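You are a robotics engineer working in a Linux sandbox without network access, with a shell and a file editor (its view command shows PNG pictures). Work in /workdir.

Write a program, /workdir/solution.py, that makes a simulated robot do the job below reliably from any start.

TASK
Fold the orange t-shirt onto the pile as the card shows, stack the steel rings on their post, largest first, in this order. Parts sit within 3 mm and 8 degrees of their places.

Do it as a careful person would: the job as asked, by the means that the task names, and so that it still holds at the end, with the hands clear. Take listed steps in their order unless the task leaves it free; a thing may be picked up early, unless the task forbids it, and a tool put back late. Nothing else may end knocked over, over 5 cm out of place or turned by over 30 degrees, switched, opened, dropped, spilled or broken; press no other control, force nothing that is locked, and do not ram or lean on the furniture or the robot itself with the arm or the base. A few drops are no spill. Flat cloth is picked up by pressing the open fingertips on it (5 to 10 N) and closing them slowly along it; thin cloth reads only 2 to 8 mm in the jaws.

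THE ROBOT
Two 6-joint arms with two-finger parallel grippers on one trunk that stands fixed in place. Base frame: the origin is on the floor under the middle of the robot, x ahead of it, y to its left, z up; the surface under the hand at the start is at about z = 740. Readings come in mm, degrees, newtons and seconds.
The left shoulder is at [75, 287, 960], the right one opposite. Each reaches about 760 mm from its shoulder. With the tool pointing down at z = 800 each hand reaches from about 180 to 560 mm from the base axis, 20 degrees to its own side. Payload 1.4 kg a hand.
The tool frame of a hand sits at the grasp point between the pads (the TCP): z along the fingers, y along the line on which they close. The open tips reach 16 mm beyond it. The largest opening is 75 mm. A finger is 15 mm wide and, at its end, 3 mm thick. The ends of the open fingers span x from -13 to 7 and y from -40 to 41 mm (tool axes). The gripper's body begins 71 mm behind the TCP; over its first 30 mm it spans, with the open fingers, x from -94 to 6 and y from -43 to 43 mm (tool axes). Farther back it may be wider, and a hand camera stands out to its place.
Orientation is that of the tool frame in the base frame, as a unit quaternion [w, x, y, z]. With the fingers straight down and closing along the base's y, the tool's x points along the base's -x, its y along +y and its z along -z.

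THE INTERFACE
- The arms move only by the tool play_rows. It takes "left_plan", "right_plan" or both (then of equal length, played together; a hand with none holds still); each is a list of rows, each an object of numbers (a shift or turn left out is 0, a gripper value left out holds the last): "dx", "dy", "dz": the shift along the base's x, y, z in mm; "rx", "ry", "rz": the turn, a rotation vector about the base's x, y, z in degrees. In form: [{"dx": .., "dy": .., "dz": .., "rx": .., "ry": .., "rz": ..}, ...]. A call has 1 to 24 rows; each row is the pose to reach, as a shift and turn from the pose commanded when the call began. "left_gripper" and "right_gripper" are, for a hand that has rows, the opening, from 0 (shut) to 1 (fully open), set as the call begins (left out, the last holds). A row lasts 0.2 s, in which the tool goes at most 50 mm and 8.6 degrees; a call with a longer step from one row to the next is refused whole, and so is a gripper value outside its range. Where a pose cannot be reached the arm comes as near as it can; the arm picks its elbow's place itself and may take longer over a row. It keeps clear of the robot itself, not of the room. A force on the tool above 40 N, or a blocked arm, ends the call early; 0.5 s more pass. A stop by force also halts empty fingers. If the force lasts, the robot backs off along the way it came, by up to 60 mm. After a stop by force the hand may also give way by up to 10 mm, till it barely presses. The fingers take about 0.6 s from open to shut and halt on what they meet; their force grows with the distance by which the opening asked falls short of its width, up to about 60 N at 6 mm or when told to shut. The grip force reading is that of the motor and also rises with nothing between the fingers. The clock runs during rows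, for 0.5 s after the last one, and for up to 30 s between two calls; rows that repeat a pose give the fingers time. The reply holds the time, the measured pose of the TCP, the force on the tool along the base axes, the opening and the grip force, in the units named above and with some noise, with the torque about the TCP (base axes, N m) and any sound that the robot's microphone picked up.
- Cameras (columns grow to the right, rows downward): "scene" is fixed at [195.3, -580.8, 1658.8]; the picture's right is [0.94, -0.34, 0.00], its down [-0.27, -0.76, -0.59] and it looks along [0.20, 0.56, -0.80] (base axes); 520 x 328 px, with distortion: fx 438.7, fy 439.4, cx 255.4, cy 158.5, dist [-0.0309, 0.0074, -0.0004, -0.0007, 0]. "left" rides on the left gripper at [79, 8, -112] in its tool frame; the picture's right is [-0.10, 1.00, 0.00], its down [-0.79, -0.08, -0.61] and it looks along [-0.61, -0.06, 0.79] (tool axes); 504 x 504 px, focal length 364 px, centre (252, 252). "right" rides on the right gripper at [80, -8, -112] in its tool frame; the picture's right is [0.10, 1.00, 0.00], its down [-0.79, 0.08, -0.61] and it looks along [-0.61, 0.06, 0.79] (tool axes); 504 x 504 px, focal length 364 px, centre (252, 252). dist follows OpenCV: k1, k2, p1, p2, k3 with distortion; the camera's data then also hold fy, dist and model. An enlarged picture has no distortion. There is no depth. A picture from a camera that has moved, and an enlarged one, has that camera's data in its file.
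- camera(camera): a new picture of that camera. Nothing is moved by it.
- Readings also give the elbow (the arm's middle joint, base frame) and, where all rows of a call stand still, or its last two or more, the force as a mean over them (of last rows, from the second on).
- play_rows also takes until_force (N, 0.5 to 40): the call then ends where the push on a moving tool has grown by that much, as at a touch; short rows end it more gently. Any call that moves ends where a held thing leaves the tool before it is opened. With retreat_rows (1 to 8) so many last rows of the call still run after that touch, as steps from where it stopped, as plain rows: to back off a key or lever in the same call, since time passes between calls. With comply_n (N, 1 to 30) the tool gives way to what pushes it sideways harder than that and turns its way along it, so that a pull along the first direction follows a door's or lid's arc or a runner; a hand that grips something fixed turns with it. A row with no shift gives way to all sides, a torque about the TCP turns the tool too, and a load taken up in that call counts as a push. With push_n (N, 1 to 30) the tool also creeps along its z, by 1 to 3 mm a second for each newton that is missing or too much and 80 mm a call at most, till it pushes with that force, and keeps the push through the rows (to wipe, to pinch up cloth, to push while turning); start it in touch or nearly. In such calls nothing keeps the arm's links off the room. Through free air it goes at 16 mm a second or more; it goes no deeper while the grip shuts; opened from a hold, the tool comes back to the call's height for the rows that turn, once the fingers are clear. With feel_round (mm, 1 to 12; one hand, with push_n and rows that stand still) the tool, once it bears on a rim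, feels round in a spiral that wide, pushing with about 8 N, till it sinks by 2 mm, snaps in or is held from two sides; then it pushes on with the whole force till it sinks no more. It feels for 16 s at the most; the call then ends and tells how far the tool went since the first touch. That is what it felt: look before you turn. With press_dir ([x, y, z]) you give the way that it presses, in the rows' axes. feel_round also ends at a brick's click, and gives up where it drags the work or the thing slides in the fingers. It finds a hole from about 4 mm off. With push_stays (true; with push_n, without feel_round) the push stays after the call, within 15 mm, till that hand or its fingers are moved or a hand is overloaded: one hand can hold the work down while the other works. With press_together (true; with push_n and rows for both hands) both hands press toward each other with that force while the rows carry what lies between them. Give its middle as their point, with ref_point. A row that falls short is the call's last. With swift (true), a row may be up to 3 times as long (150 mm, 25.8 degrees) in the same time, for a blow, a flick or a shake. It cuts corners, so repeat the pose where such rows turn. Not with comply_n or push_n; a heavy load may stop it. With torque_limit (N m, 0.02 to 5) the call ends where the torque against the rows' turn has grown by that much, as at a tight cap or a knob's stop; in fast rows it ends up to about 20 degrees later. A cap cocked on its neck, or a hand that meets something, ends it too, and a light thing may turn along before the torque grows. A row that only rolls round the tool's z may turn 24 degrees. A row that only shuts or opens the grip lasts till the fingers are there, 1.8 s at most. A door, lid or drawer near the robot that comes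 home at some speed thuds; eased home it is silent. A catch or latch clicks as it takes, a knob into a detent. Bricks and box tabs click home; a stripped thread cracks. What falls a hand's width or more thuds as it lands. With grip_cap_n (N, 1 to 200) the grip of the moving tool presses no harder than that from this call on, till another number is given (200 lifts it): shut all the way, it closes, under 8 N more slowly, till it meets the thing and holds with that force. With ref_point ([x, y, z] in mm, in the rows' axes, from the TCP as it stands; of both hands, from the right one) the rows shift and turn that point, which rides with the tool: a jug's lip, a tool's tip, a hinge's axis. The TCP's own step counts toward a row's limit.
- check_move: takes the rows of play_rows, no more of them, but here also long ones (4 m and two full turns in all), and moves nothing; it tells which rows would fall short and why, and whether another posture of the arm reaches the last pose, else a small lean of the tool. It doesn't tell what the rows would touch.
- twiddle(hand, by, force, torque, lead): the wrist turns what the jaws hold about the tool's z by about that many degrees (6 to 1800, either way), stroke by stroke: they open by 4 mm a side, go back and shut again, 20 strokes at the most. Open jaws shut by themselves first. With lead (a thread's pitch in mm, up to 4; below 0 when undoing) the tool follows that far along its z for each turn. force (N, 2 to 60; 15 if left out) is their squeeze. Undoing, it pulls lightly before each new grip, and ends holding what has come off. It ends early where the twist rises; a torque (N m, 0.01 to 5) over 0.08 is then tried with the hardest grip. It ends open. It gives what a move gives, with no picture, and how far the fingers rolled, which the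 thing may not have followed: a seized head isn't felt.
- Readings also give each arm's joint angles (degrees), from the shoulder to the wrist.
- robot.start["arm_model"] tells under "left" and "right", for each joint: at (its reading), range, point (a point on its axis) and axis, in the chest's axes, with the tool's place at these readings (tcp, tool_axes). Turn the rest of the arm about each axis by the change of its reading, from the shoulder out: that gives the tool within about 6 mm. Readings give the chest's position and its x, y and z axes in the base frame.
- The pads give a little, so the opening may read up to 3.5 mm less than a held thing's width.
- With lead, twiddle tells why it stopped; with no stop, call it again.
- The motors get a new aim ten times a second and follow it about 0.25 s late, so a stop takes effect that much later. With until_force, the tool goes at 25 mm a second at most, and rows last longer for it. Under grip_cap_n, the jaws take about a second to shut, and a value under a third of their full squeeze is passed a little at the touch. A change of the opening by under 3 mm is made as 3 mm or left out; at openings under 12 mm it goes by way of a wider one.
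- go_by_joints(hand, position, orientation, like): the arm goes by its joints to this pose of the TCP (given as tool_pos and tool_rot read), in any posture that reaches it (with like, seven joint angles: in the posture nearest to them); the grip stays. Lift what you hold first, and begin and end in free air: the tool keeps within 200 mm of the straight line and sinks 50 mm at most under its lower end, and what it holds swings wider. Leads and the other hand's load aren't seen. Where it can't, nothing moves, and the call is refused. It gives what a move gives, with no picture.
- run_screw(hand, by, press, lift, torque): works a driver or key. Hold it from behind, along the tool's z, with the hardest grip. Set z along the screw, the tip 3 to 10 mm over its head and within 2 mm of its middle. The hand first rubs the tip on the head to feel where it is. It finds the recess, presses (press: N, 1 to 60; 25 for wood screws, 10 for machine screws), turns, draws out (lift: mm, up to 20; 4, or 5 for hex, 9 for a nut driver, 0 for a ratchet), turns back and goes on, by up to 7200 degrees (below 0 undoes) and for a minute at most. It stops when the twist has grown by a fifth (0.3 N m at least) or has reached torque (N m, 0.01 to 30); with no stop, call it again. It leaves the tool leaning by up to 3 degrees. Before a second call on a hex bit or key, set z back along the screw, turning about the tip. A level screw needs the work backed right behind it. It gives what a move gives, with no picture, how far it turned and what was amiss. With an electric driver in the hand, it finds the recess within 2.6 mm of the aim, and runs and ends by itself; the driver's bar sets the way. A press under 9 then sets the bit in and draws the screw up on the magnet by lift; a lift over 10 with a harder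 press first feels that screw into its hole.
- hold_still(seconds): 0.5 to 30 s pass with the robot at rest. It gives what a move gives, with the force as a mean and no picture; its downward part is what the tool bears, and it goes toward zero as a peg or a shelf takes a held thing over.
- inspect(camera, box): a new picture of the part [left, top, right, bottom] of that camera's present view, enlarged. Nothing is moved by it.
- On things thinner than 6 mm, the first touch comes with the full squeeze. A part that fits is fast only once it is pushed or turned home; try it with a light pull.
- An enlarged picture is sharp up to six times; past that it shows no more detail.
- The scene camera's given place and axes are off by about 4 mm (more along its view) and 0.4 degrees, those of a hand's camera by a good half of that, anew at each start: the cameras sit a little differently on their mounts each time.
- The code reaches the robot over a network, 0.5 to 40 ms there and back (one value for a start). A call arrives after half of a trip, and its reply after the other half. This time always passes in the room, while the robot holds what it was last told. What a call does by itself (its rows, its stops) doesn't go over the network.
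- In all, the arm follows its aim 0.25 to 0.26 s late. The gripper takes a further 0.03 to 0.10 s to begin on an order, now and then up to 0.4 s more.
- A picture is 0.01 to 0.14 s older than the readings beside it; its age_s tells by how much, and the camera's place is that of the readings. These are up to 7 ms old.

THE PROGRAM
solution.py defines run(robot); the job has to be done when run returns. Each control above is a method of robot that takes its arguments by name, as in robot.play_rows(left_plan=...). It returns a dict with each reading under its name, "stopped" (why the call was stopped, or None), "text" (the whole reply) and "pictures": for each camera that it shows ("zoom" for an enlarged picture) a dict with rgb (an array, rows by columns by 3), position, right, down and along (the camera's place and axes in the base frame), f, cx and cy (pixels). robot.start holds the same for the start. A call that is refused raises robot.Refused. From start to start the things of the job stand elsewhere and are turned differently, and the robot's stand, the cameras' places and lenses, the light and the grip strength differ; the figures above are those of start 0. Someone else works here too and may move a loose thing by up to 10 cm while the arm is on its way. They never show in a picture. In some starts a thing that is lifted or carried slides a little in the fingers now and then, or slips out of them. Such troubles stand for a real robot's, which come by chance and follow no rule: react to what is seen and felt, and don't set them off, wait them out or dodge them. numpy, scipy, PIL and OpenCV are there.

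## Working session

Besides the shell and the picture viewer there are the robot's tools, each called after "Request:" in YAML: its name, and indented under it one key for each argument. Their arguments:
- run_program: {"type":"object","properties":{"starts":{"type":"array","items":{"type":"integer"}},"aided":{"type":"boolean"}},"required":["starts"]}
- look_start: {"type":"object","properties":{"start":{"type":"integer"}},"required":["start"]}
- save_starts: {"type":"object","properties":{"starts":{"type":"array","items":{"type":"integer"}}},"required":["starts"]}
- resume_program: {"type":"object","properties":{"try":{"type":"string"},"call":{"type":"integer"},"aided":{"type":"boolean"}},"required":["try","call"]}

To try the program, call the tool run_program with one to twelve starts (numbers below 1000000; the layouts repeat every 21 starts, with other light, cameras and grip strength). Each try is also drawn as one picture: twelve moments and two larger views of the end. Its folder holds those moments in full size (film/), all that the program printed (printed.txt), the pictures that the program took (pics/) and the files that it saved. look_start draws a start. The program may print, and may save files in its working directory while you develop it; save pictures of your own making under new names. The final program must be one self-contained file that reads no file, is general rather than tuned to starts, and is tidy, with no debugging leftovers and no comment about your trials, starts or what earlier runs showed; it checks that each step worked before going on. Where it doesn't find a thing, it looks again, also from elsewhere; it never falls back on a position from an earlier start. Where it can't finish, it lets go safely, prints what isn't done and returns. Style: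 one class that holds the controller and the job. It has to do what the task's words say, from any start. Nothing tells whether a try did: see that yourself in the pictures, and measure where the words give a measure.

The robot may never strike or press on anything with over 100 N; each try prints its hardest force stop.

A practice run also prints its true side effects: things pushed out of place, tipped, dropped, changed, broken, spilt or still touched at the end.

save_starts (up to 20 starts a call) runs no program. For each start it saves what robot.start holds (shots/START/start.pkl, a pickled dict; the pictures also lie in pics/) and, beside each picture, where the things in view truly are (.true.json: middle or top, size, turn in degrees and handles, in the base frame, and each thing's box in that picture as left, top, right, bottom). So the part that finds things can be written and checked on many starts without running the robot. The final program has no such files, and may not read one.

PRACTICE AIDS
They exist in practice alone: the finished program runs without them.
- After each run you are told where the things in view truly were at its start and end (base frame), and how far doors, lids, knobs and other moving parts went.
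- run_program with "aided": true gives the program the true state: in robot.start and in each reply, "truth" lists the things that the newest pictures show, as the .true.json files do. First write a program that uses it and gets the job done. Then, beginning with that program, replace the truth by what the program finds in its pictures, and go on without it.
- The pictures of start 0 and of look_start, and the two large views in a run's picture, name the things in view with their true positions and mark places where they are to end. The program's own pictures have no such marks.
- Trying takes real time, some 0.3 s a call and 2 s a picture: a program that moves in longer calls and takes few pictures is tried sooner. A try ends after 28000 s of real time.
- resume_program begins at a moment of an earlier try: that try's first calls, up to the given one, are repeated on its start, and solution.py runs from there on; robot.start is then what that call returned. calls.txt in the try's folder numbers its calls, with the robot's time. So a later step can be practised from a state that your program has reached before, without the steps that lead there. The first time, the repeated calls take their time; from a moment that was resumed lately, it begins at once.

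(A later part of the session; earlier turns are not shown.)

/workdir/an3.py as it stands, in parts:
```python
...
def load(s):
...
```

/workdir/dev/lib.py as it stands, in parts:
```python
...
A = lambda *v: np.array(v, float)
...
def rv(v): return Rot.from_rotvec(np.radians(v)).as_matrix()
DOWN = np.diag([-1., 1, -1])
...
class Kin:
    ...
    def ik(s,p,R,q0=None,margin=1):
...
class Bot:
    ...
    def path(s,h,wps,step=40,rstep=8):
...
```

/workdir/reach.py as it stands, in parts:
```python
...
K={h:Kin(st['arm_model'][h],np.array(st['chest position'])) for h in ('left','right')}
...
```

View /workdir/pics/m.png

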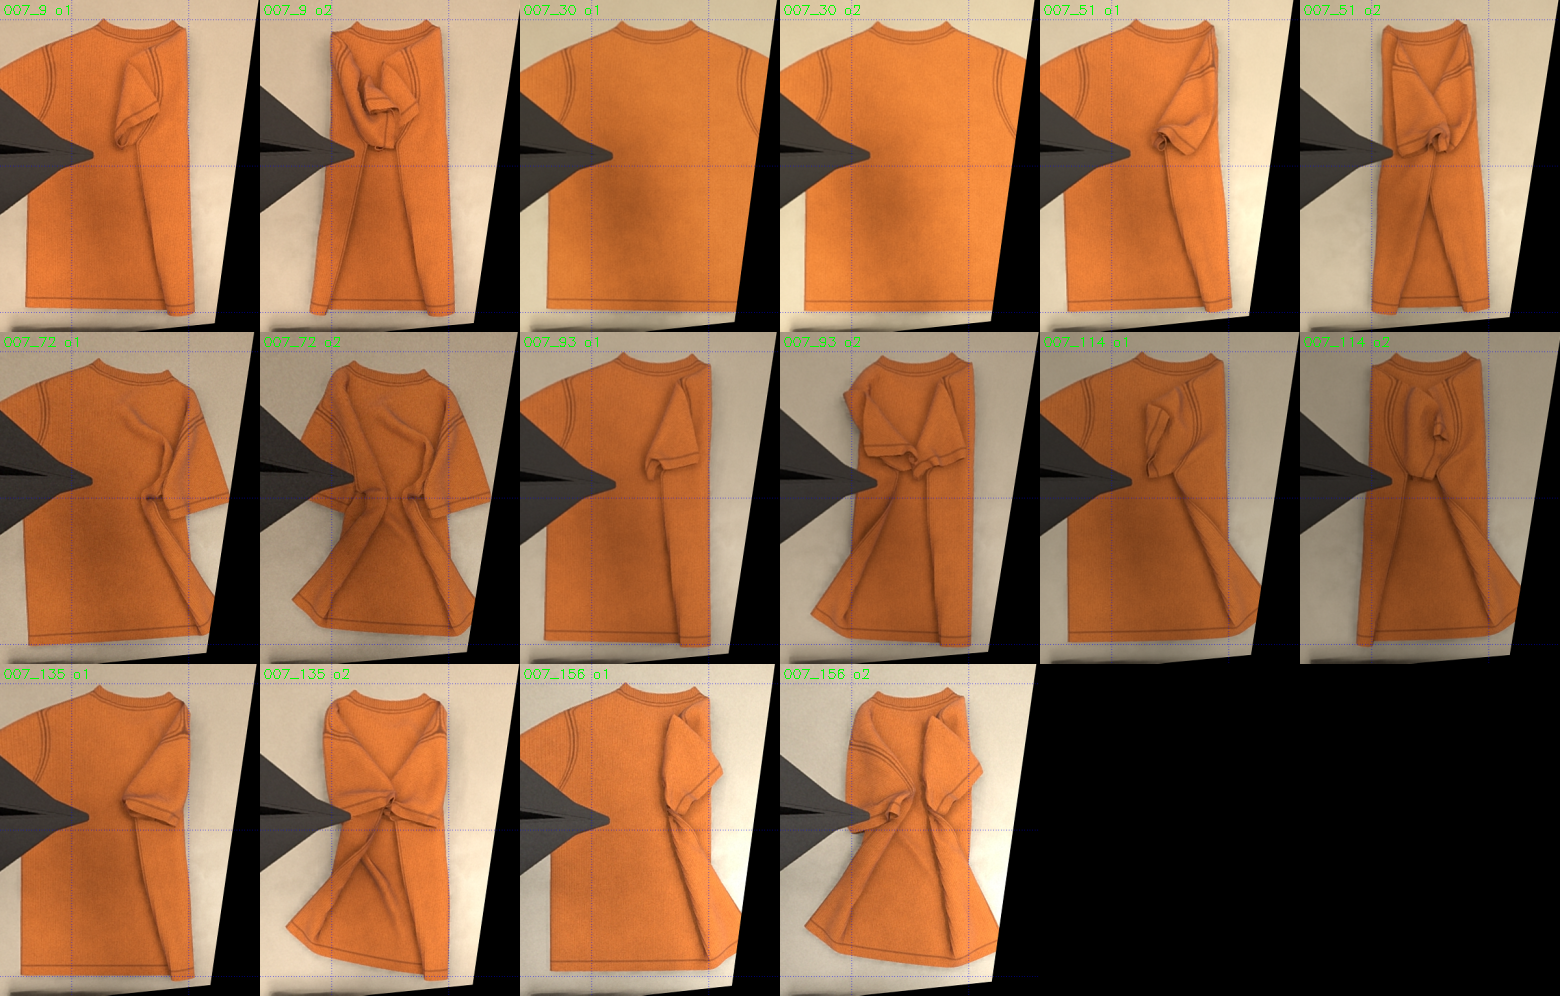

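```bash
cd /workdir && cat mk.sh && cat dev/lib.py dev/mot.py
```

```text
#!/bin/bash
cd /workdir; cat "$@" > solution.py; python3 -m py_compile solution.py
import os, time, json
import numpy as np, cv2
from scipy.spatial.transform import Rotation as Rot, Slerp
np.set_printoptions(precision=1, suppress=True, linewidth=160)
A = lambda *v: np.array(v, float)
def unit(v):
    v = np.asarray(v, float); return v/np.linalg.norm(v)
def rv(v): return Rot.from_rotvec(np.radians(v)).as_matrix()
DOWN = np.diag([-1., 1, -1])
def tool(yaw=0, pitch=0, roll=0):
    "yaw about z; pitch>0: fingers lean forward (about closing axis); roll>0: fingers lean to the left"
    return rv([0,0,yaw]) @ rv([roll,0,0]) @ rv([0,-pitch,0]) @ DOWN
def quat2m(q): return Rot.from_quat([q[1],q[2],q[3],q[0]]).as_matrix()
class Kin:
    def __init__(s, m, chest):
        s.idx=[0,1,3,4,5,6]
        s.at=np.array(m['at'])[s.idx]; s.rng=np.array(m['range'])[s.idx]
        s.pt=np.array(m['point'])[s.idx]+chest; s.ax=np.array([unit(m['axis'][i]) for i in s.idx])
        s.tcp=np.array(m['tcp'])+chest; s.R0=Rot.from_matrix(np.array(m['tool_axes']).T).as_matrix()
    def fk(s,q,full=False):
        R=np.eye(3); t=np.zeros(3); P=[];X=[]
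        for i in range(6):
            P.append(R@s.pt[i]+t); X.append(R@s.ax[i])
            Ri=cv2.Rodrigues(s.ax[i]*np.radians(q[i]-s.at[i]))[0]
            t=t+R@(s.pt[i]-Ri@s.pt[i]); R=R@Ri
        p=R@s.tcp+t
        return (p,R@s.R0,np.array(P),np.array(X)) if full else (p,R@s.R0)
    def ik(s,p,R,q0=None,margin=1):
        q=np.array(s.at if q0 is None else q0,float)
        for it in range(60):
            pp,RR,P,X=s.fk(q,True)
            e=np.r_[p-pp,200*cv2.Rodrigues(R@RR.T)[0].ravel()]
            if np.linalg.norm(e)<0.1: break
            J=np.vstack([np.cross(X,pp-P).T,200*X.T])
            dq=np.degrees(np.linalg.solve(J.T@J+100*np.eye(6),J.T@e))
            dq*=min(1,20/max(1e-9,np.abs(dq).max()))
            q=np.clip(q+dq,s.rng[:,0]+margin,s.rng[:,1]-margin)
        return q,np.linalg.norm(e)
class Bot:
    def __init__(s,robot):
        s.r=robot; s.st=dict(robot.start); s.t0=time.time(); s.n=0
        s.cmd={h:(s.pos(h),s.rot(h)) for h in ('left','right')}
    def pos(s,h): return np.array(s.st[h+'_tool_pos'],float)
    def rot(s,h): return quat2m(s.st[h+'_tool_rot'])
    def upd(s,r):
        s.n+=1
        s.st.update({k:v for k,v in r.items() if k!='pictures'}); return r
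    def log(s,tag,h='left'):
        st=s.st
        print(f"[{s.n}] {tag} t={st['clock']} real={time.time()-s.t0:.0f} {h} pos={s.pos(h)} cmd={s.cmd[h][0]} dR={np.degrees(Rot.from_matrix(s.rot(h)@s.cmd[h][1].T).as_rotvec())} F={st[h+'_force']} open={st[h+'_opening']} gf={st[h+'_grip_force']} stop={st['stopped']}",flush=True)
    def path(s,h,wps,step=40,rstep=8):
        p,R=s.cmd[h]; out=[]
        for w in wps:
            p2=np.array(w[0],float); R2=R if w[1] is None else w[1]
            d=Rot.from_matrix(R2@R.T).as_rotvec()
            n=max(1,int(np.ceil(np.linalg.norm(p2-p)/step)),int(np.ceil(np.degrees(np.linalg.norm(d))/rstep)))
            for k in range(1,n+1): out.append((p+(p2-p)*k/n,Rot.from_rotvec(d*k/n).as_matrix()@R))
            p,R=p2,R2
        return out
    def play(s,paths,grip=None,**kw):
        n=max(len(v) for v in paths.values())
        paths={h:v+[v[-1]]*(n-len(v)) for h,v in paths.items()}
        for i in range(0,n,24):
            a={}
            for h,v in paths.items():
                p0,R0=s.cmd[h]; rows=[]
                for p,R in v[i:i+24]:
                    d=p-p0; r=np.degrees(Rot.from_matrix(R@R0.T).as_rotvec())
                    rows.append(dict(zip(('dx','dy','dz','rx','ry','rz'),map(float,np.r_[d,r]))))
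                a[h+'_plan']=rows
                if grip and h in grip: a[h+'_gripper']=float(grip[h])
            off={h:s.cmd[h][0]-s.pos(h) for h in paths}
            r=s.upd(s.r.play_rows(**a,**kw))
            for h,v in paths.items(): s.cmd[h]=v[min(i+23,n-1)]
            if r['stopped'] or 'push_n' in kw:
                for h in paths: s.cmd[h]=(s.pos(h),s.cmd[h][1])
                if r['stopped']: break
        return r
    def go(s,h,p,R=None,step=40,rstep=8,grip=None,hold=0,**kw):
        pa=s.path(h,[(p,R)],step,rstep); pa+=[pa[-1]]*hold
        return s.play({h:pa},None if grip is None else {h:grip},**kw)
    def stay(s,h,n=1,grip=None,**kw):
        return s.play({h:[s.cmd[h]]*n},None if grip is None else {h:grip},**kw)
    def cam(s,c): return s.upd(s.r.camera(camera=c))['pictures'][c]
    def zoom(s,box,c='scene'): return s.upd(s.r.inspect(camera=c,box=[int(b) for b in box]))['pictures']['zoom']
    def truth(s,name):
        for t in s.st.get('truth',[]):
            if t['name']==name: return t
def proj(pic,P):
    d=np.atleast_2d(P)-pic['position']
    z=d@pic['along']; x=d@pic['right']/z; y=d@pic['down']/z
    if 'dist' in pic:
        k1,k2,p1,p2,k3=pic['dist']; r2=x*x+y*y; g=1+k1*r2+k2*r2**2+k3*r2**3
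        x,y=x*g+2*p1*x*y+p2*(r2+2*x*x),y*g+p1*(r2+2*y*y)+2*p2*x*y
    return np.c_[pic['f']*x+pic['cx'],pic.get('fy',pic['f'])*y+pic['cy']]
def save(name,rgb): cv2.imwrite(name,np.ascontiguousarray(rgb[...,::-1]))
def angle(R): return np.degrees(Rot.from_matrix(R).as_rotvec())
def between(a,b,t):
    return a[0]+(b[0]-a[0])*t, rv(angle(b[1]@a[1].T)*t)@a[1]
class Bot2(Bot):
    def __init__(s,robot):
        Bot.__init__(s,robot)
        s.K={h:Kin(robot.start['arm_model'][h],np.array(robot.start['chest position'])) for h in ('left','right')} if 'arm_model' in robot.start else None
        s.qc={h:s.q(h) for h in s.K}; s.aim={h:s.K[h].fk(s.q(h)) for h in s.K}
    def q(s,h): return np.array(s.st[h+'_joint angles'])[[0,1,3,4,5,6]]
    def now(s,h): return s.K[h].fk(s.q(h))
    def band(s,q):
        k=max(q[1],-10)
        return -A(.3,.65+.03*k,1.2,1.1,1.0,1.2),A(.3,1.05+.011*k,1.0,1.2,1.0,1.2)
    def line(s,h,wps,step=25,rstep=5):
        a=s.aim[h]; out=[]
        for p,R in wps:
            b=(np.array(p,float),a[1] if R is None else R)
            n=max(1,int(np.ceil(np.linalg.norm(b[0]-a[0])/step)),int(np.ceil(np.linalg.norm(angle(b[1]@a[1].T))/rstep)))
            out+=[between(a,b,k/n) for k in range(1,n+1)]; a=b
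        return out
    def send(s,qs,grip=None,**kw):
        "qs: commanded joint rows per hand"
        n=max(len(v) for v in qs.values())
        seq={h:[s.qc[h]]+v+[v[-1]]*(n-len(v)) for h,v in qs.items()}; fine={h:[] for h in qs}
        for i in range(n):
            m=1
            for h,v in seq.items():
                a,b=s.K[h].fk(v[i]),s.K[h].fk(v[i+1])
                m=max(m,int(np.ceil(np.linalg.norm(a[0]-b[0])/46)),int(np.ceil(np.linalg.norm(angle(a[1]@b[1].T))/8.2)))
            for h,v in seq.items(): fine[h]+=[v[i]+(v[i+1]-v[i])*k/m for k in range(1,m+1)]
        n=len(fine[h])
        for i in range(0,n,24):
            a={}
            for h,v in fine.items():
                p0,R0=s.K[h].fk(s.qc[h]); rows=[]
                for q in v[i:i+24]:
                    p,R=s.K[h].fk(q)
                    rows.append(dict(zip(('dx','dy','dz','rx','ry','rz'),map(float,np.r_[p-p0,angle(R@R0.T)]))))
                a[h+'_plan']=rows
                if grip and h in grip: a[h+'_gripper']=float(grip[h])
            r=s.upd(s.r.play_rows(**a,**kw))
            for h,v in fine.items(): s.qc[h]=v[min(i+23,n-1)]
            if r['stopped']:
                print('STOP',r['stopped'])
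                for h in qs: s.qc[h]=s.q(h); s.aim[h]=s.now(h)
                break
        return r
    def follow(s,paths,grip=None,hold=0,**kw):
        qs={}
        for h,pa in paths.items():
            q=s.q(h); lag=s.qc[h]-q; qs[h]=[]
            for p,R in pa:
                q2,e=s.K[h].ik(p,R,q)
                if e>2: print('UNREACH',h,p,round(e,1),q2)
                lo,hi=s.band(q2); lag=np.clip(lag+8*(q2-q),lo,hi); q=q2
                qs[h].append(np.clip(q+lag,s.K[h].rng[:,0]+.3,s.K[h].rng[:,1]-.3))
            qs[h]+=[qs[h][-1]]*hold; s.aim[h]=pa[-1]
        return s.send(qs,grip,**kw)
    def move(s,h,p,R=None,step=30,rstep=6,grip=None,hold=0,**kw):
        return s.follow({h:s.line(h,[(p,R)],step,rstep)},None if grip is None else {h:grip},hold,**kw)
    def settle(s,h,tol=1.5,n=3):
        for _ in range(n):
            p,R=s.now(h)
            if np.linalg.norm(p-s.aim[h][0])<tol and np.linalg.norm(angle(R@s.aim[h][1].T))<.8*tol: break
            q=s.q(h); qt,_=s.K[h].ik(*s.aim[h],q); err=qt-q; lag=s.qc[h]-q; lo,hi=s.band(q)
            new=np.where(err>0,np.maximum(lag,.8*hi),np.minimum(lag,.8*lo))
            s.send({h:[np.where(np.abs(err)>A(.08,.12,.12,.15,.15,.3),qt+new,s.qc[h])]})
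    def wait(s,h,n=1,grip=None): return s.send({h:[s.qc[h]]*n},None if grip is None else {h:grip})
    def nudge(s,h,d,n=1,grip=None,hold=0):
        p,R=s.K[h].fk(s.qc[h]); qs=[s.K[h].ik(p+np.array(d)*k/n,R,s.qc[h],.3)[0] for k in range(1,n+1)]
        return s.send({h:qs+[qs[-1]]*hold},None if grip is None else {h:grip})
    def log(s,tag,h='left'):
        st=s.st; p,R=s.now(h)
        print(f"[{s.n}] {tag} t={st['clock']} rt={time.time()-s.t0:.0f} p={p} err={p-s.aim[h][0]} {angle(R@s.aim[h][1].T)} lag={s.qc[h]-s.q(h)} F={st[h+'_force']} o={st[h+'_opening']}",flush=True)
def quiet():
    import sys; sys.stdout=open('log.txt','w',buffering=1)
def startno(): return int(os.getcwd().split('start')[1].split('_')[0])
```

```bash
cd /workdir && cat dev/vis.py dev/e4.py && cat grid.py mont.py reach.py && ls runs
```

```text
from scipy.optimize import least_squares
import pickle
HALF=np.array([[0,0],[0,166.5],[265,166.5],[249,205],[343,257],[411,144],[438,68],[450,54],[440,36],[435,18],[434,0]],float)
OUT=np.vstack([HALF,(HALF*[1,-1])[-2:0:-1]])
def sd(P,Q):
    a=Q; b=np.roll(Q,-1,0); e=b-a
    d=P[:,None]-a; t=np.clip((d*e).sum(-1)/(e*e).sum(-1),0,1); r=d-t[...,None]*e
    D=np.linalg.norm(r,axis=-1); i=D.argmin(1); k=np.arange(len(P))
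    return D[k,i]*np.sign(e[i,0]*r[k,i,1]-e[i,1]*r[k,i,0])
def edge(rgb):
    f=cv2.GaussianBlur(rgb.astype(np.float32),(0,0),.8); r,g,b=f.transpose(2,0,1)
    s=(r-b)/(r+10); m=(s>.42)&(r>70)&(g<.72*r)
    tab=(s<.3)&(f.min(2)>75)
    m=cv2.morphologyEx(m.astype(np.uint8),cv2.MORPH_OPEN,np.ones((3,3)))
    e=(m>0)&(cv2.erode(m,np.array([[0,1,0],[1,1,1],[0,1,0]],np.uint8))==0)&(cv2.dilate(cv2.erode(tab.astype(np.uint8),np.ones((3,3))),np.ones((11,11)))>0)
    e[:3]=e[-3:]=0;e[:,:3]=e[:,-3:]=0
    y,x=np.nonzero(e); return np.c_[x,y]+.5
def back(pic,uv,z):
    M=np.c_[pic['right'],pic['down'],pic['along']]; c=pic['position']
    d=np.c_[(uv[:,0]-pic['cx'])/pic['f'],(uv[:,1]-pic['cy'])/pic['f'],np.ones(len(uv))]@M.T
    return c+d*((z-c[2])/d[:,2])[:,None]
def fixed(pic,tcp,x):
    R=rv(x[3:]); return dict(pic,position=tcp+x[:3]+R@(pic['position']-tcp),right=R@pic['right'],down=R@pic['down'],along=R@pic['along'])
def calib(pic,tcp,fr):
    o,u,v=fr; uv=edge(pic['rgb']); P=back(pic,uv,743.5)-o
    uv=uv[(np.abs(sd(np.c_[P@u,P@v],OUT))<70)&((P@v>-215)|(P@u>230))]; uv=uv[np.linspace(0,len(uv)-1,300).astype(int)]
    def f(x):
        P=back(fixed(pic,tcp,x),uv,743.5)-o
        return np.r_[sd(np.c_[P@u,P@v],OUT),x[:3]/3,x[3:]/3]
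    r=least_squares(f,np.zeros(6),loss='soft_l1',f_scale=5); r=least_squares(f,r.x,loss='cauchy',f_scale=1.5)
    print('calib',r.x,np.median(np.abs(r.fun)).round(2)); return r.x
def frame(t):
    C=np.array(t['own_corners']); o=(C[0]+C[1])/2; u=unit((np.array(t['neck'])-o)*[1,1,0]); o[2]=0; return o,u,A(-u[1],u[0],0)
def rect(pic,fr,z=745,res=1,ur=(-30,480),vr=(-200,200)):
    o,u,v=fr
    U,V=np.meshgrid(np.arange(ur[1],ur[0],-res),np.arange(vr[1],vr[0],-res),indexing='ij')
    P=o+U[...,None]*u+V[...,None]*v; P[...,2]=z
    m=proj(pic,P.reshape(-1,3)).reshape(*U.shape,2).astype(np.float32)-.5
    return cv2.remap(pic['rgb'],m[...,0],m[...,1],cv2.INTER_CUBIC)
class X(Bot2):
    def W(s,u,v,z): o,U,V=s.fr; return o+u*U+v*V+A(0,0,z)
    def overview(s,name,both=False):
        h='left'; R=rv([0,-10,0])@tool(90,-20); p=A(s.W(225,0,0)[0]-50,s.W(225,0,0)[1]+25,1045)
        s.move(h,p,R,step=45,rstep=8,grip=0,hold=1); s.settle(h,2,2); pic=s.cam(h)
        if s.ov is None: s.ov=calib(pic,s.pos(h),s.fr)
        im=rect(fixed(pic,s.pos(h),s.ov),s.fr)
        for v in (-90,90): im[::4,200-v]=(0,0,255)
        for u in (0,225,450): im[480-u,::4]=(0,0,255)
        save(name+'.png',im)
        t=s.truth('orange t-shirt'); o,U,V=s.fr
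        print(name,[(int((c-o)@U),int((c-o)@V),int(c[2]-740)) for c in np.array(t['own_corners']+[t['neck']])],'top',t['top_z']-740,{k:v for k,v in t.items() if k not in('name','centre','corners','top_z','own_corners','neck')})
    def tcp(s,tip,R): return tip-R@A(-3,0,16)+A(0,0,10*abs(R[2,0]))
    def pinch(s,h,tip,R,w,keep=A(0,0,0),steps=3,depth=9):
        p=s.tcp(tip,R)
        s.follow({h:s.line(h,[(p+A(0,0,70),R)],45,8)},{h:w/75})
        s.follow({h:s.line(h,[(p+A(0,0,10),R)],20)},hold=1); s.log('hover',h)
        s.follow({h:s.line(h,[(p+A(0,0,-depth),R)],6)},hold=1); s.log('press',h)
        for k in range(1,steps+1):
            s.follow({h:[(p+A(0,0,-depth)+keep*w/2*k/steps,R)]},{h:w/75*(1-k/steps)})
        s.log('shut',h)
    def side(s,sg,u,g,mode,w=30,steps=3,t0=0,t1=0,hk=.7,du=0,e=91,zend=752):
        h='left'; yaw0=np.degrees(np.arctan2(s.fr[1][1],s.fr[1][0])); U,V=s.fr[1:]
        base=tool(yaw0+(0 if mode=='v' else sg*90))
        lean=lambda t: rv(U*sg*t)@base      # t>0: fingers point outward
        if mode=='v': s.pinch(h,s.W(u,sg*(g+w/2),741),lean(t0),w,-sg*V,steps)
        else: s.pinch(h,s.W(u,sg*g,741),lean(t0),w,steps=steps)
        g1=2*e-g+5; r=(g-g1)/2; pa=[]; n=max(12,int(r/7))
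        for k in range(1,n+1):
            a=np.pi*k/n; f=(1-np.cos(a))/2; R=lean(t0+(t1-t0)*k/n)
            pa.append((s.tcp(s.W(u+du*f,sg*(g+(g1-g)*f),742+(zend-742)*f+hk*r*np.sin(a)),R),R))
        s.follow({h:pa[:n//2]}); s.cam(h)
        s.follow({h:pa[n//2:]}); s.log('laid'); s.cam(h)
        s.wait(h,1,grip=22/75)
        p=s.aim[h][0]; s.follow({h:s.line(h,[(p-sg*V*20+A(0,0,8),None),(p-sg*V*40+A(0,0,60),None)],15)})
VAR=[
 (dict(u=280,g=195,mode='v'),dict(u=280,g=195,mode='v',t1=35)),
 (dict(u=235,g=148,mode='v'),dict(u=235,g=148,mode='v',t1=35)),
 (dict(u=275,g=200,mode='u',t0=-35,t1=40),dict(u=275,g=200,mode='u',t0=0,t1=40)),
 (dict(u=230,g=156,mode='u',t0=-35,t1=40),dict(u=230,g=156,mode='u',t0=0,t1=0)),
 (dict(u=262,g=185,mode='v',t1=35,steps=1),dict(u=262,g=185,mode='v',t1=35,hk=.9,du=15)),
 (dict(u=300,g=205,mode='v',t1=35,hk=.9),dict(u=300,g=205,mode='v',t1=35,hk=.5)),
 (dict(u=268,g=190,mode='u',t0=-20,t1=45,w=22,steps=1,hk=.9),dict(u=268,g=190,mode='u',t0=-20,t1=45,w=22,steps=1,hk=.9,du=15)),
 (dict(u=275,g=150,mode='v',t1=35,hk=.95,w=40),dict(u=275,g=160,mode='u',t1=35,hk=.95,w=40)),
]
def run(robot):
    quiet(); b=X(robot); b.fr=frame(b.truth('orange t-shirt')); b.ov=None
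    va=VAR[(startno()//21)%len(VAR)]; print(va)
    b.move('right',A(250,-480,1000),tool(0))
    b.overview('o0')
    b.side(-1,**va[0]); b.overview('o1')
    b.side(1,**va[1]); b.overview('o2')
import sys,glob,cv2,numpy as np,re
# grid.py runprefix names(,) cols scale
ds=sorted(glob.glob(f'runs/{sys.argv[1]}*'),key=lambda d:(d.split('_')[0],int(re.search(r'start(\d+)',d).group(1)))); ims=[]; sc=float(sys.argv[4]); cols=int(sys.argv[3])
for d in ds:
    for n in sys.argv[2].split(','):
        for f in sorted(glob.glob(f'{d}/{n}.png')):
            im=cv2.resize(cv2.imread(f),None,fx=sc,fy=sc,interpolation=cv2.INTER_AREA)
            cv2.putText(im,d[5:].replace('start','')+' '+f.split('/')[-1][:-4],(3,14),0,.45,(0,255,0),1); ims.append(im)
H=max(i.shape[0] for i in ims); W=max(i.shape[1] for i in ims)
ims=[np.pad(i,((0,H-i.shape[0]),(0,W-i.shape[1]),(0,0))) for i in ims]
while len(ims)%cols: ims.append(ims[0]*0)
cv2.imwrite('pics/m.png',np.vstack([np.hstack(ims[i:i+cols]) for i in range(0,len(ims),cols)]))
import sys,glob,cv2,numpy as np,os,re
# usage: mont.py run pattern cols width [from to]
d=sorted(glob.glob(f'runs/*{sys.argv[1]}*'))[-1]; pat=sys.argv[2]; cols=int(sys.argv[3]); W=int(sys.argv[4])
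fs=sorted(f for p in pat.split(',') for f in glob.glob(f'{d}/{p}.png'))
if len(sys.argv)>5: fs=fs[int(sys.argv[5]):int(sys.argv[6])]
ims=[]
for f in fs:
    im=cv2.imread(f); im=cv2.resize(im,(W,int(im.shape[0]*W/im.shape[1])),interpolation=cv2.INTER_AREA if W<im.shape[1] else cv2.INTER_CUBIC)
    cv2.putText(im,os.path.basename(f)[:-4],(3,14),0,.45,(0,255,0),1); ims.append(im)
rows=[]
for i in range(0,len(ims),cols):
    r=ims[i:i+cols]; H=max(x.shape[0] for x in r)
    r=np.hstack([np.pad(x,((0,H-x.shape[0]),(0,0),(0,0))) for x in r]); rows.append(np.pad(r,((0,0),(0,cols*W-r.shape[1]),(0,0))))
cv2.imwrite('pics/m.png',np.vstack(rows)); print(d,len(fs))
import pickle,sys; sys.path.insert(0,'dev')
from lib import *
st=pickle.load(open('shots/0/start.pkl','rb'))
K={h:Kin(st['arm_model'][h],np.array(st['chest position'])) for h in ('left','right')}
def ok(h,p,R,m=3):
    for q0 in (A(0,30,85,60,90,0),):
        q,e=K[h].ik(np.array(p,float),R,q0,m)
        if e<1: return q
if __name__=='__main__':
  for yaw in (0,90,-90):
    for pitch in (-30,-20,-10):
        for roll in (0,10):
            for z in range(1200,900,-10):
                R=rv([0,-roll,0])@tool(yaw,pitch); v=R@unit([-.37,0,.93]); c=A(410,280,740)-v*(z+110-740)/-v[2]; p=c-R@A(79,8,-112)
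                q=ok('left',p,R)
                if q is not None: print(yaw,pitch,roll,'cam',c,'tcp',p,q); break
  # minimal outward lean on the table
  for h in ('left','right'):
    print(h)
    for y in range(550,-451,-100):
        row=[]
        for x in range(180,701,50):
            b=A(60,300 if h=='left' else -300); az=np.degrees(np.arctan2(y-b[1],x-b[0])); r='  -'
            for pitch in range(0,70,5):
                if ok(h,A(x,y,756),tool(az,pitch)) is not None: r=f'{pitch:3d}'; break
            row.append(r)
        print(f'{y:5d}',*row)
002_start0
003_start0
004_start5
005_start0
005_start12
005_start15
005_start8
006_start14
006_start4
006_start9
007_start114
007_start135
007_start156
007_start30
007_start51
007_start72
007_start9
007_start93
```

View /workdir/pics/m.png

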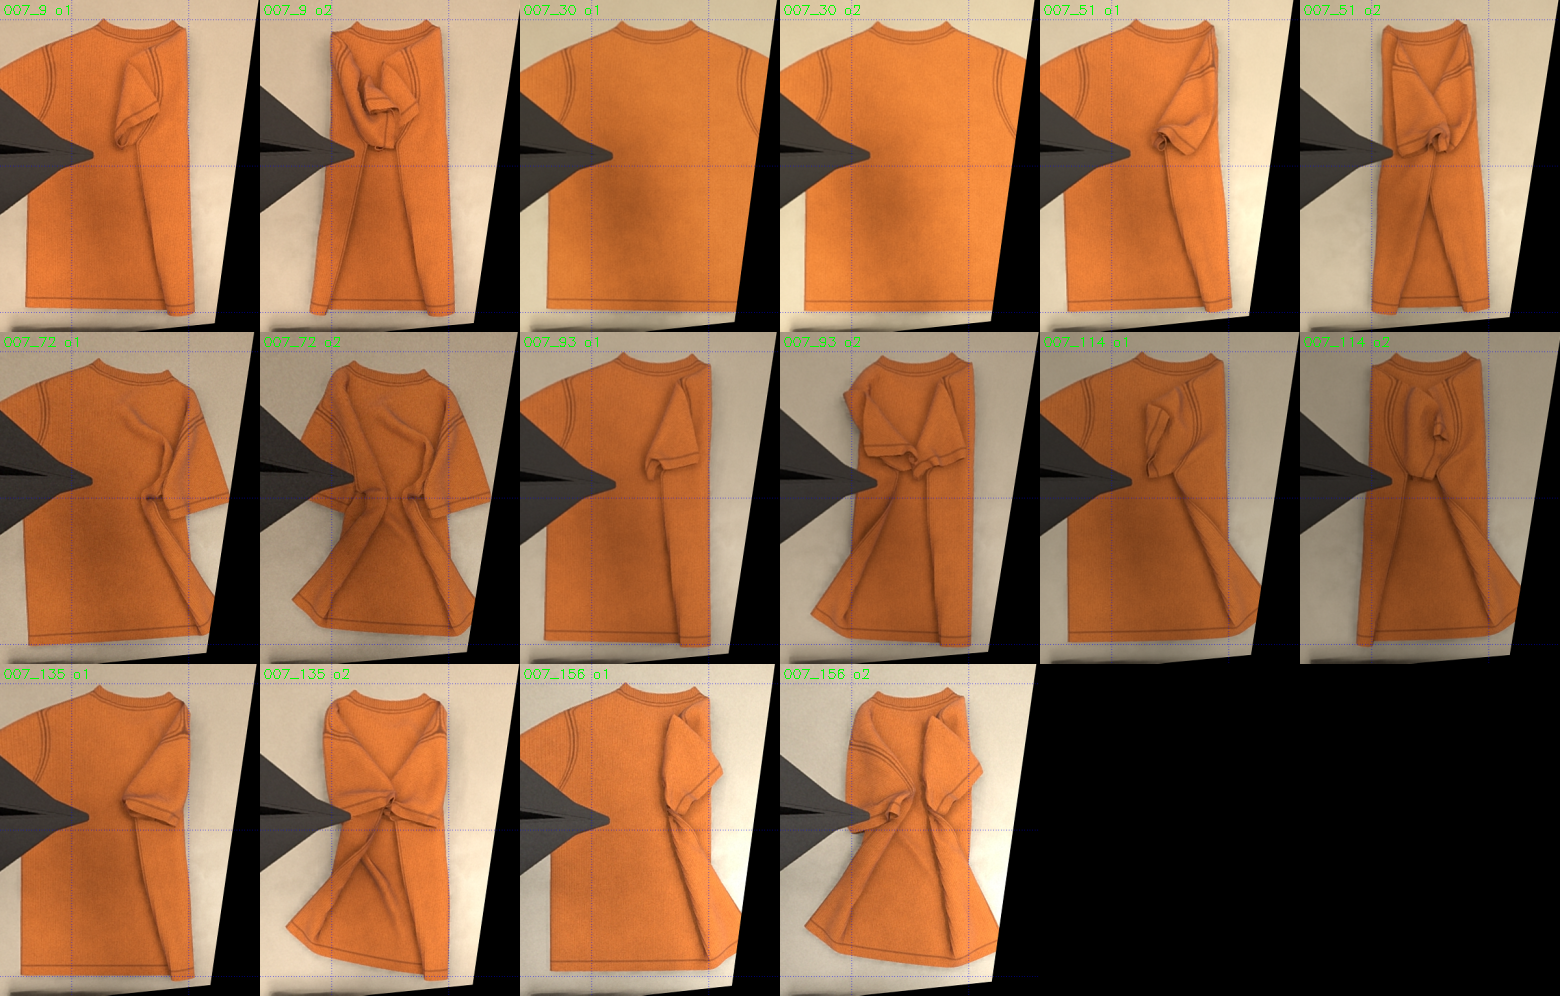

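View /workdir/start0/pics/000_scene.png

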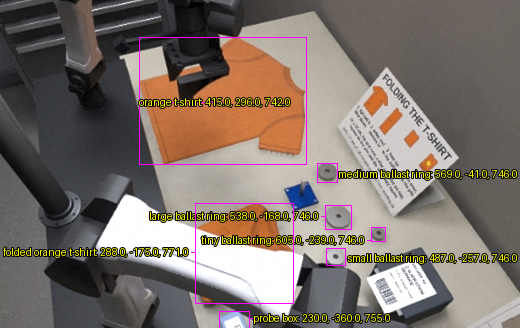

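```bash
cd /workdir && cat > reach2.py <<'EOF'
import pickle,sys,json,glob; sys.path.insert(0,'dev')
from lib import *
from reach import K
st=pickle.load(open('shots/0/start.pkl','rb'))
print(K['left'].rng, K['left'].pt, K['left'].ax, K['left'].tcp, K['left'].at)
def hand(az,tilt,pitch):
    # az: tool yaw; tilt: about finger-width axis (fingers toward +tool y); pitch about closing axis
    return rv([0,0,az])@rv([tilt,0,0])@rv([0,-pitch,0])@DOWN
def need(h,tip,az,tilt):
    for pitch in sorted(range(-60,61,5),key=abs):
        R=hand(az,tilt,pitch); p=np.array(tip,float)-R@A(-3,0,16)
        q,e=K[h].ik(p,R,A(0,30,85,60,90,0),3)
        if e<1: return pitch
    return 99
for h,tip,az in [('left',(185,300,741),90),('left',(185,300,741),-90),('left',(185,300,741),0),('left',(185,180,741),90),('left',(185,180,741),-90),('left',(250,300,741),90),
   ('left',(640,300,755),90),('left',(640,180,755),90),('left',(640,180,755),-90),('left',(560,250,755),90),('left',(500,250,755),90),
   ('left',(540,90,741),0),('left',(540,230,741),0),('left',(450,150,741),0),('left',(380,150,741),0),
   ('left',(320,-340,960),0),('left',(320,-250,920),0),('left',(320,-155,790),0),('left',(320,0,790),0),
   ('right',(540,90,741),0),('right',(540,230,741),0),('right',(380,150,741),0),('right',(320,-155,790),0),('right',(320,0,790),0)]:
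    print(h,tip,az,[need(h,tip,az,t) for t in (-75,-60,-45,-30,-15,0,15,30,45,60,75)])
EOF
python3 reach2.py; python3 - <<'EOF'
import json,glob
for n in (9,):
    for f in glob.glob(f'/workdir/shots/{n}/**/*scene.true.json',recursive=True):
        d=json.load(open(f)); print(json.dumps(d)[:2500])
EOF
cat runs/007_start30/log.txt | cut -c1-260
```

```text
[[-148.  173.]
 [ -88.  118.]
 [   2.  175.]
 [ -88.   88.]
 [   2.  178.]
 [-118.  118.]] [[  60.1  299.9  919.2]
 [  75.1  286.7  960.1]
 [ 114.5  252.3 1218.9]
 [ 301.1   89.4 1266.5]
 [ 331.2   63.1 1192.7]
 [ 301.3   88.5 1157.2]] [[ 0.   0.  -1. ]
 [ 0.7  0.8  0. ]
 [ 0.7  0.8  0. ]
 [ 0.7  0.8  0. ]
 [ 0.8 -0.7  0. ]
 [ 0.   0.   1. ]] [ 256.7   87.2 1026.4] [41.1 11.4 81.5 86.7 89.2 40.3]
left (185, 300, 741) 90 [0, 0, -20, -20, -15, 0, 0, 0, 0, 0, -5]
left (185, 300, 741) -90 [0, 0, 0, 0, 0, 0, -15, -20, -20, 0, 0]
left (185, 300, 741) 0 [0, 0, 0, 0, 0, 0, 0, 0, 0, 0, 0]
left (185, 180, 741) 90 [-30, -45, -50, -50, -45, -10, 0, 0, 0, 0, -5]
left (185, 180, 741) -90 [25, 0, 0, 0, 0, 0, 0, 0, 0, 0, 0]
left (250, 300, 741) 90 [-15, -20, -20, -15, 0, 0, 0, 0, 0, 0, 99]
left (640, 300, 755) 90 [0, 0, 0, 0, 0, 99, 99, 99, 99, 99, 99]
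left (640, 180, 755) 90 [0, 0, 0, 0, 0, 99, 99, 99, 99, 99, 99]
left (640, 180, 755) -90 [99, 99, 99, 99, 99, 99, 5, 0, 0, 0, 0]
left (560, 250, 755) 90 [-20, 0, 0, 0, 0, 0, 99, 99, 99, 99, 99]
left (500, 250, 755) 90 [-35, 0, 0, 0, 0, 0, 0, 99, 99, 99, 99]
left (540, 90, 741) 0 [0, 0, 0, 0, 5, 10, 15, 25, 35, 40, 45]
left (540, 230, 741) 0 [10, 5, 0, 0, 0, 0, 5, 5, 15, 20, 25]
left (450, 150, 741) 0 [0, 0, 0, 0, 0, 0, 0, 0, 10, 20, 35]
left (380, 150, 741) 0 [0, 0, 0, 0, 0, 0, 0, 0, 0, 15, 35]
left (320, -340, 960) 0 [0, 0, 25, 99, 99, 99, 99, 99, 99, 99, 99]
left (320, -250, 920) 0 [0, 0, 0, 5, 40, 99, 99, 99, 99, 99, 99]
left (320, -155, 790) 0 [0, 0, 0, 0, 0, 10, 40, 99, 99, 99, 99]
left (320, 0, 790) 0 [0, 0, 0, 0, 0, 0, 0, 10, 35, 55, 99]
right (540, 90, 741) 0 [99, 99, 99, 60, 50, 35, 25, 15, 5, 0, 0]
right (540, 230, 741) 0 [99, 99, 99, 99, 99, 99, 99, 45, 30, 20, 20]
right (380, 150, 741) 0 [99, 99, 99, 60, 40, 20, 0, 0, 0, 0, 0]
right (320, -155, 790) 0 [40, 15, 0, 0, 0, 0, 0, 0, 0, 0, 0]
right (320, 0, 790) 0 [99, 55, 35, 10, 0, 0, 0, 0, 0, 0, 0]
{"time_s": 0.0, "things": [{"name": "orange t-shirt", "centre": [412.0, 244.0, 742.0], "corners": [[180.0, 411.0, 742.0], [181.0, 78.0, 742.0], [527.0, -8.0, 743.0], [527.0, 497.0, 743.0]], "top_z": 748.0, "own_corners": [[181.0, 78.0, 742.0], [180.0, 411.0, 742.0], [527.0, 497.0, 743.0], [527.0, -8.0, 743.0]], "lies_open": 1.0, "neck": [615.0, 244.0, 742.0], "box": [121, 44, 289, 170]}, {"name": "large ballast ring", "centre": [488.0, -303.0, 746.0], "size": [58.0, 58.0, 12.0], "yaw": 11.0, "tilt": 0, "foot_top_z": [740.0, 752.0], "box": [318, 243, 336, 269]}, {"name": "medium ballast ring", "centre": [598.0, -114.0, 746.0], "size": [49.0, 49.0, 12.0], "yaw": 55.0, "tilt": 0, "foot_top_z": [740.0, 752.0], "box": [318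, 168, 337, 186]}, {"name": "small ballast ring", "centre": [600.0, -321.0, 746.0], "size": [40.0, 40.0, 12.0], "yaw": -139.0, "tilt": 0, "foot_top_z": [740.0, 752.0], "box": [362, 237, 380, 255]}, {"name": "tiny ballast ring", "centre": [522.0, -193.0, 746.0], "size": [31.0, 31.0, 12.0], "yaw": 9.0, "tilt": 0, "foot_top_z": [740.0, 752.0], "box": [308, 205, 322, 218]}, {"name": "probe box", "centre": [230.0, -410.0, 755.0], "size": [120.0, 45.0, 30.0], "yaw": -87.0, "tilt": 0, "foot_top_z": [740.0, 770.0], "box": [207, 312, 231, 332]}, {"name": "gauge block box", "centre": [320.0, -410.0, 754.0], "size": [90.0, 52.0, 28.0], "yaw": -94.0, "tilt": 0, "foot_top_z": [740.0, 768.0]}, {"name": "brown carton left bottom flap", "centre": [250.0, -610.0, 748.0], "handles": [[221.0, -634.0, 749.0]], "moves": "turns", "axis": [0.0, -1.0, 0.03], "pivot": [288.0, -610.0, 748.0], "now": 0.0, "shut_open": [90.0, 0.0]}, {"name": "brown carton left wall", "centre": [335.0, -610.0, 748.0], "moves": "turns", "axis": [-1.0, 0.0, 0.0], "pivot": [335.0, -685.0, 749.0], "now": 2.0, "shut_open": [90.0, 0.0]}, {"name": "brown carton front bottom flap", "centre": [246.0, -645.0, 742.0], "handles": [[217.0, -609.0, 742.0]], "moves": "turns", "axis": [0.0, 1.0, 0.0], "pivot": [285.0, -645.0, 742.0], "now": 0.0, "shut_open": [90.0, 0.0]}, {"name": "load cell box", "centre": [410.0, -410.0, 760.0], "size": [70.0, 52.0, 40.0], "yaw": -85.0, "tilt": 0, "foot_top_z": [740.0, 780.0]}, {"name": "brown carton", "centre": [335.0, -645.0, 742.0], "size": [220.0, 101.0, 4.0], "yaw": -90.0, "tilt": 0, "foot_top_z": [740.0, 743.0]}, {"name": "brown carton left top flap", "centre": [420.0, -610.0, 748.0], "handles": [[450.0, -610.0, 748.0]], "moves": "turns", "axis": [0.0, 1.0, -0.03
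({'u': 235, 'g': 148, 'mode': 'v'}, {'u': 235, 'g': 148, 'mode': 'v', 't1': 35})
calib [ 6.4 -0.8  3.9 -2.1  0.5  0.5] 0.36
o0 [(0, -166, 2), (0, 166, 2), (346, 252, 3), (345, -251, 3), (434, 0, 2)] top 8.0 {'lies_open': 1.0}
[7] hover t=12.5 rt=22 p=[411.5  80.9 763.4] err=[-1.7  0.1 -3.6] [ 0.2 -0.  -0.7] lag=[-0.5  1.4  0.5 -0.5  0.8 -0.8] F=[0.3, 0.0, 1.3] o=30.1
[8] press t=14.0 rt=45 p=[411.4  79.9 757.1] err=[-1.7 -0.8  9.1] [0.  0.2 0.5] lag=[-0.4  2.8  1.1 -2.5 -0.7  0.5] F=[1.1, 0.1, 5.5] o=30.1
[11] shut t=16.7 rt=106 p=[412.9  88.7 756.6] err=[-0.3 -7.1  8.6] [-1.   0.2 -0.6] lag=[-0.8  2.2  2.  -2.4  2.  -1.1] F=[2.5, -2.6, 10.6] o=0.0
[14] laid t=20.4 rt=135 p=[410.7 204.  766.5] err=[-2.3 -0.8 -1.5] [ 0.   0.5 -0.8] lag=[-0.5  1.2  1.  -1.3 -0.9 -0.7] F=[-0.5, 0.0, 0.6] o=0.0
o1 [(0, -172, 2), (4, 160, 2), (343, 245, 2), (341, -257, 1), (431, -6, 2)] top 7.0 {'lies_open': 1.0}
[22] hover t=31.8 rt=163 p=[409.9 407.8 764.3] err=[-2.9  1.  -2.7] [-0.1  0.6 -0.7] lag=[ 0.4  1.2  0.8 -1.2  0.9 -0.4] F=[-0.6, 0.4, 0.9] o=30.1
[23] press t=33.3 rt=187 p=[412.  407.3 755.8] err=[-0.8  0.5  7.8] [-0.1  0.3  0.3] lag=[ 0.4  2.4  1.5 -2.7  0.1  1. ] F=[-0.2, 0.8, 6.4] o=30.1
[26] shut t=36.5 rt=270 p=[412.8 398.3 756.1] err=[-0.1  6.6  8.1] [0.4 0.6 0.7] lag=[ 1.1  1.9  2.5 -3.4 -1.5  1.2] F=[3.0, 3.3, 11.4] o=0.0
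[29] laid t=39.9 rt=299 p=[410.  270.6 761.5] err=[-2.9 -3.  -3.6] [-0.8  0.7  0.1] lag=[ 0.1  1.3 -1.3  1.2  2.   1.1] F=[-3.0, 1.8, 1.2] o=0.0
o2 [(2, -168, 2), (3, 164, 2), (342, 248, 2), (340, -253, 2), (431, -2, 2)] top 7.0 {'lies_open': 1.0}
```

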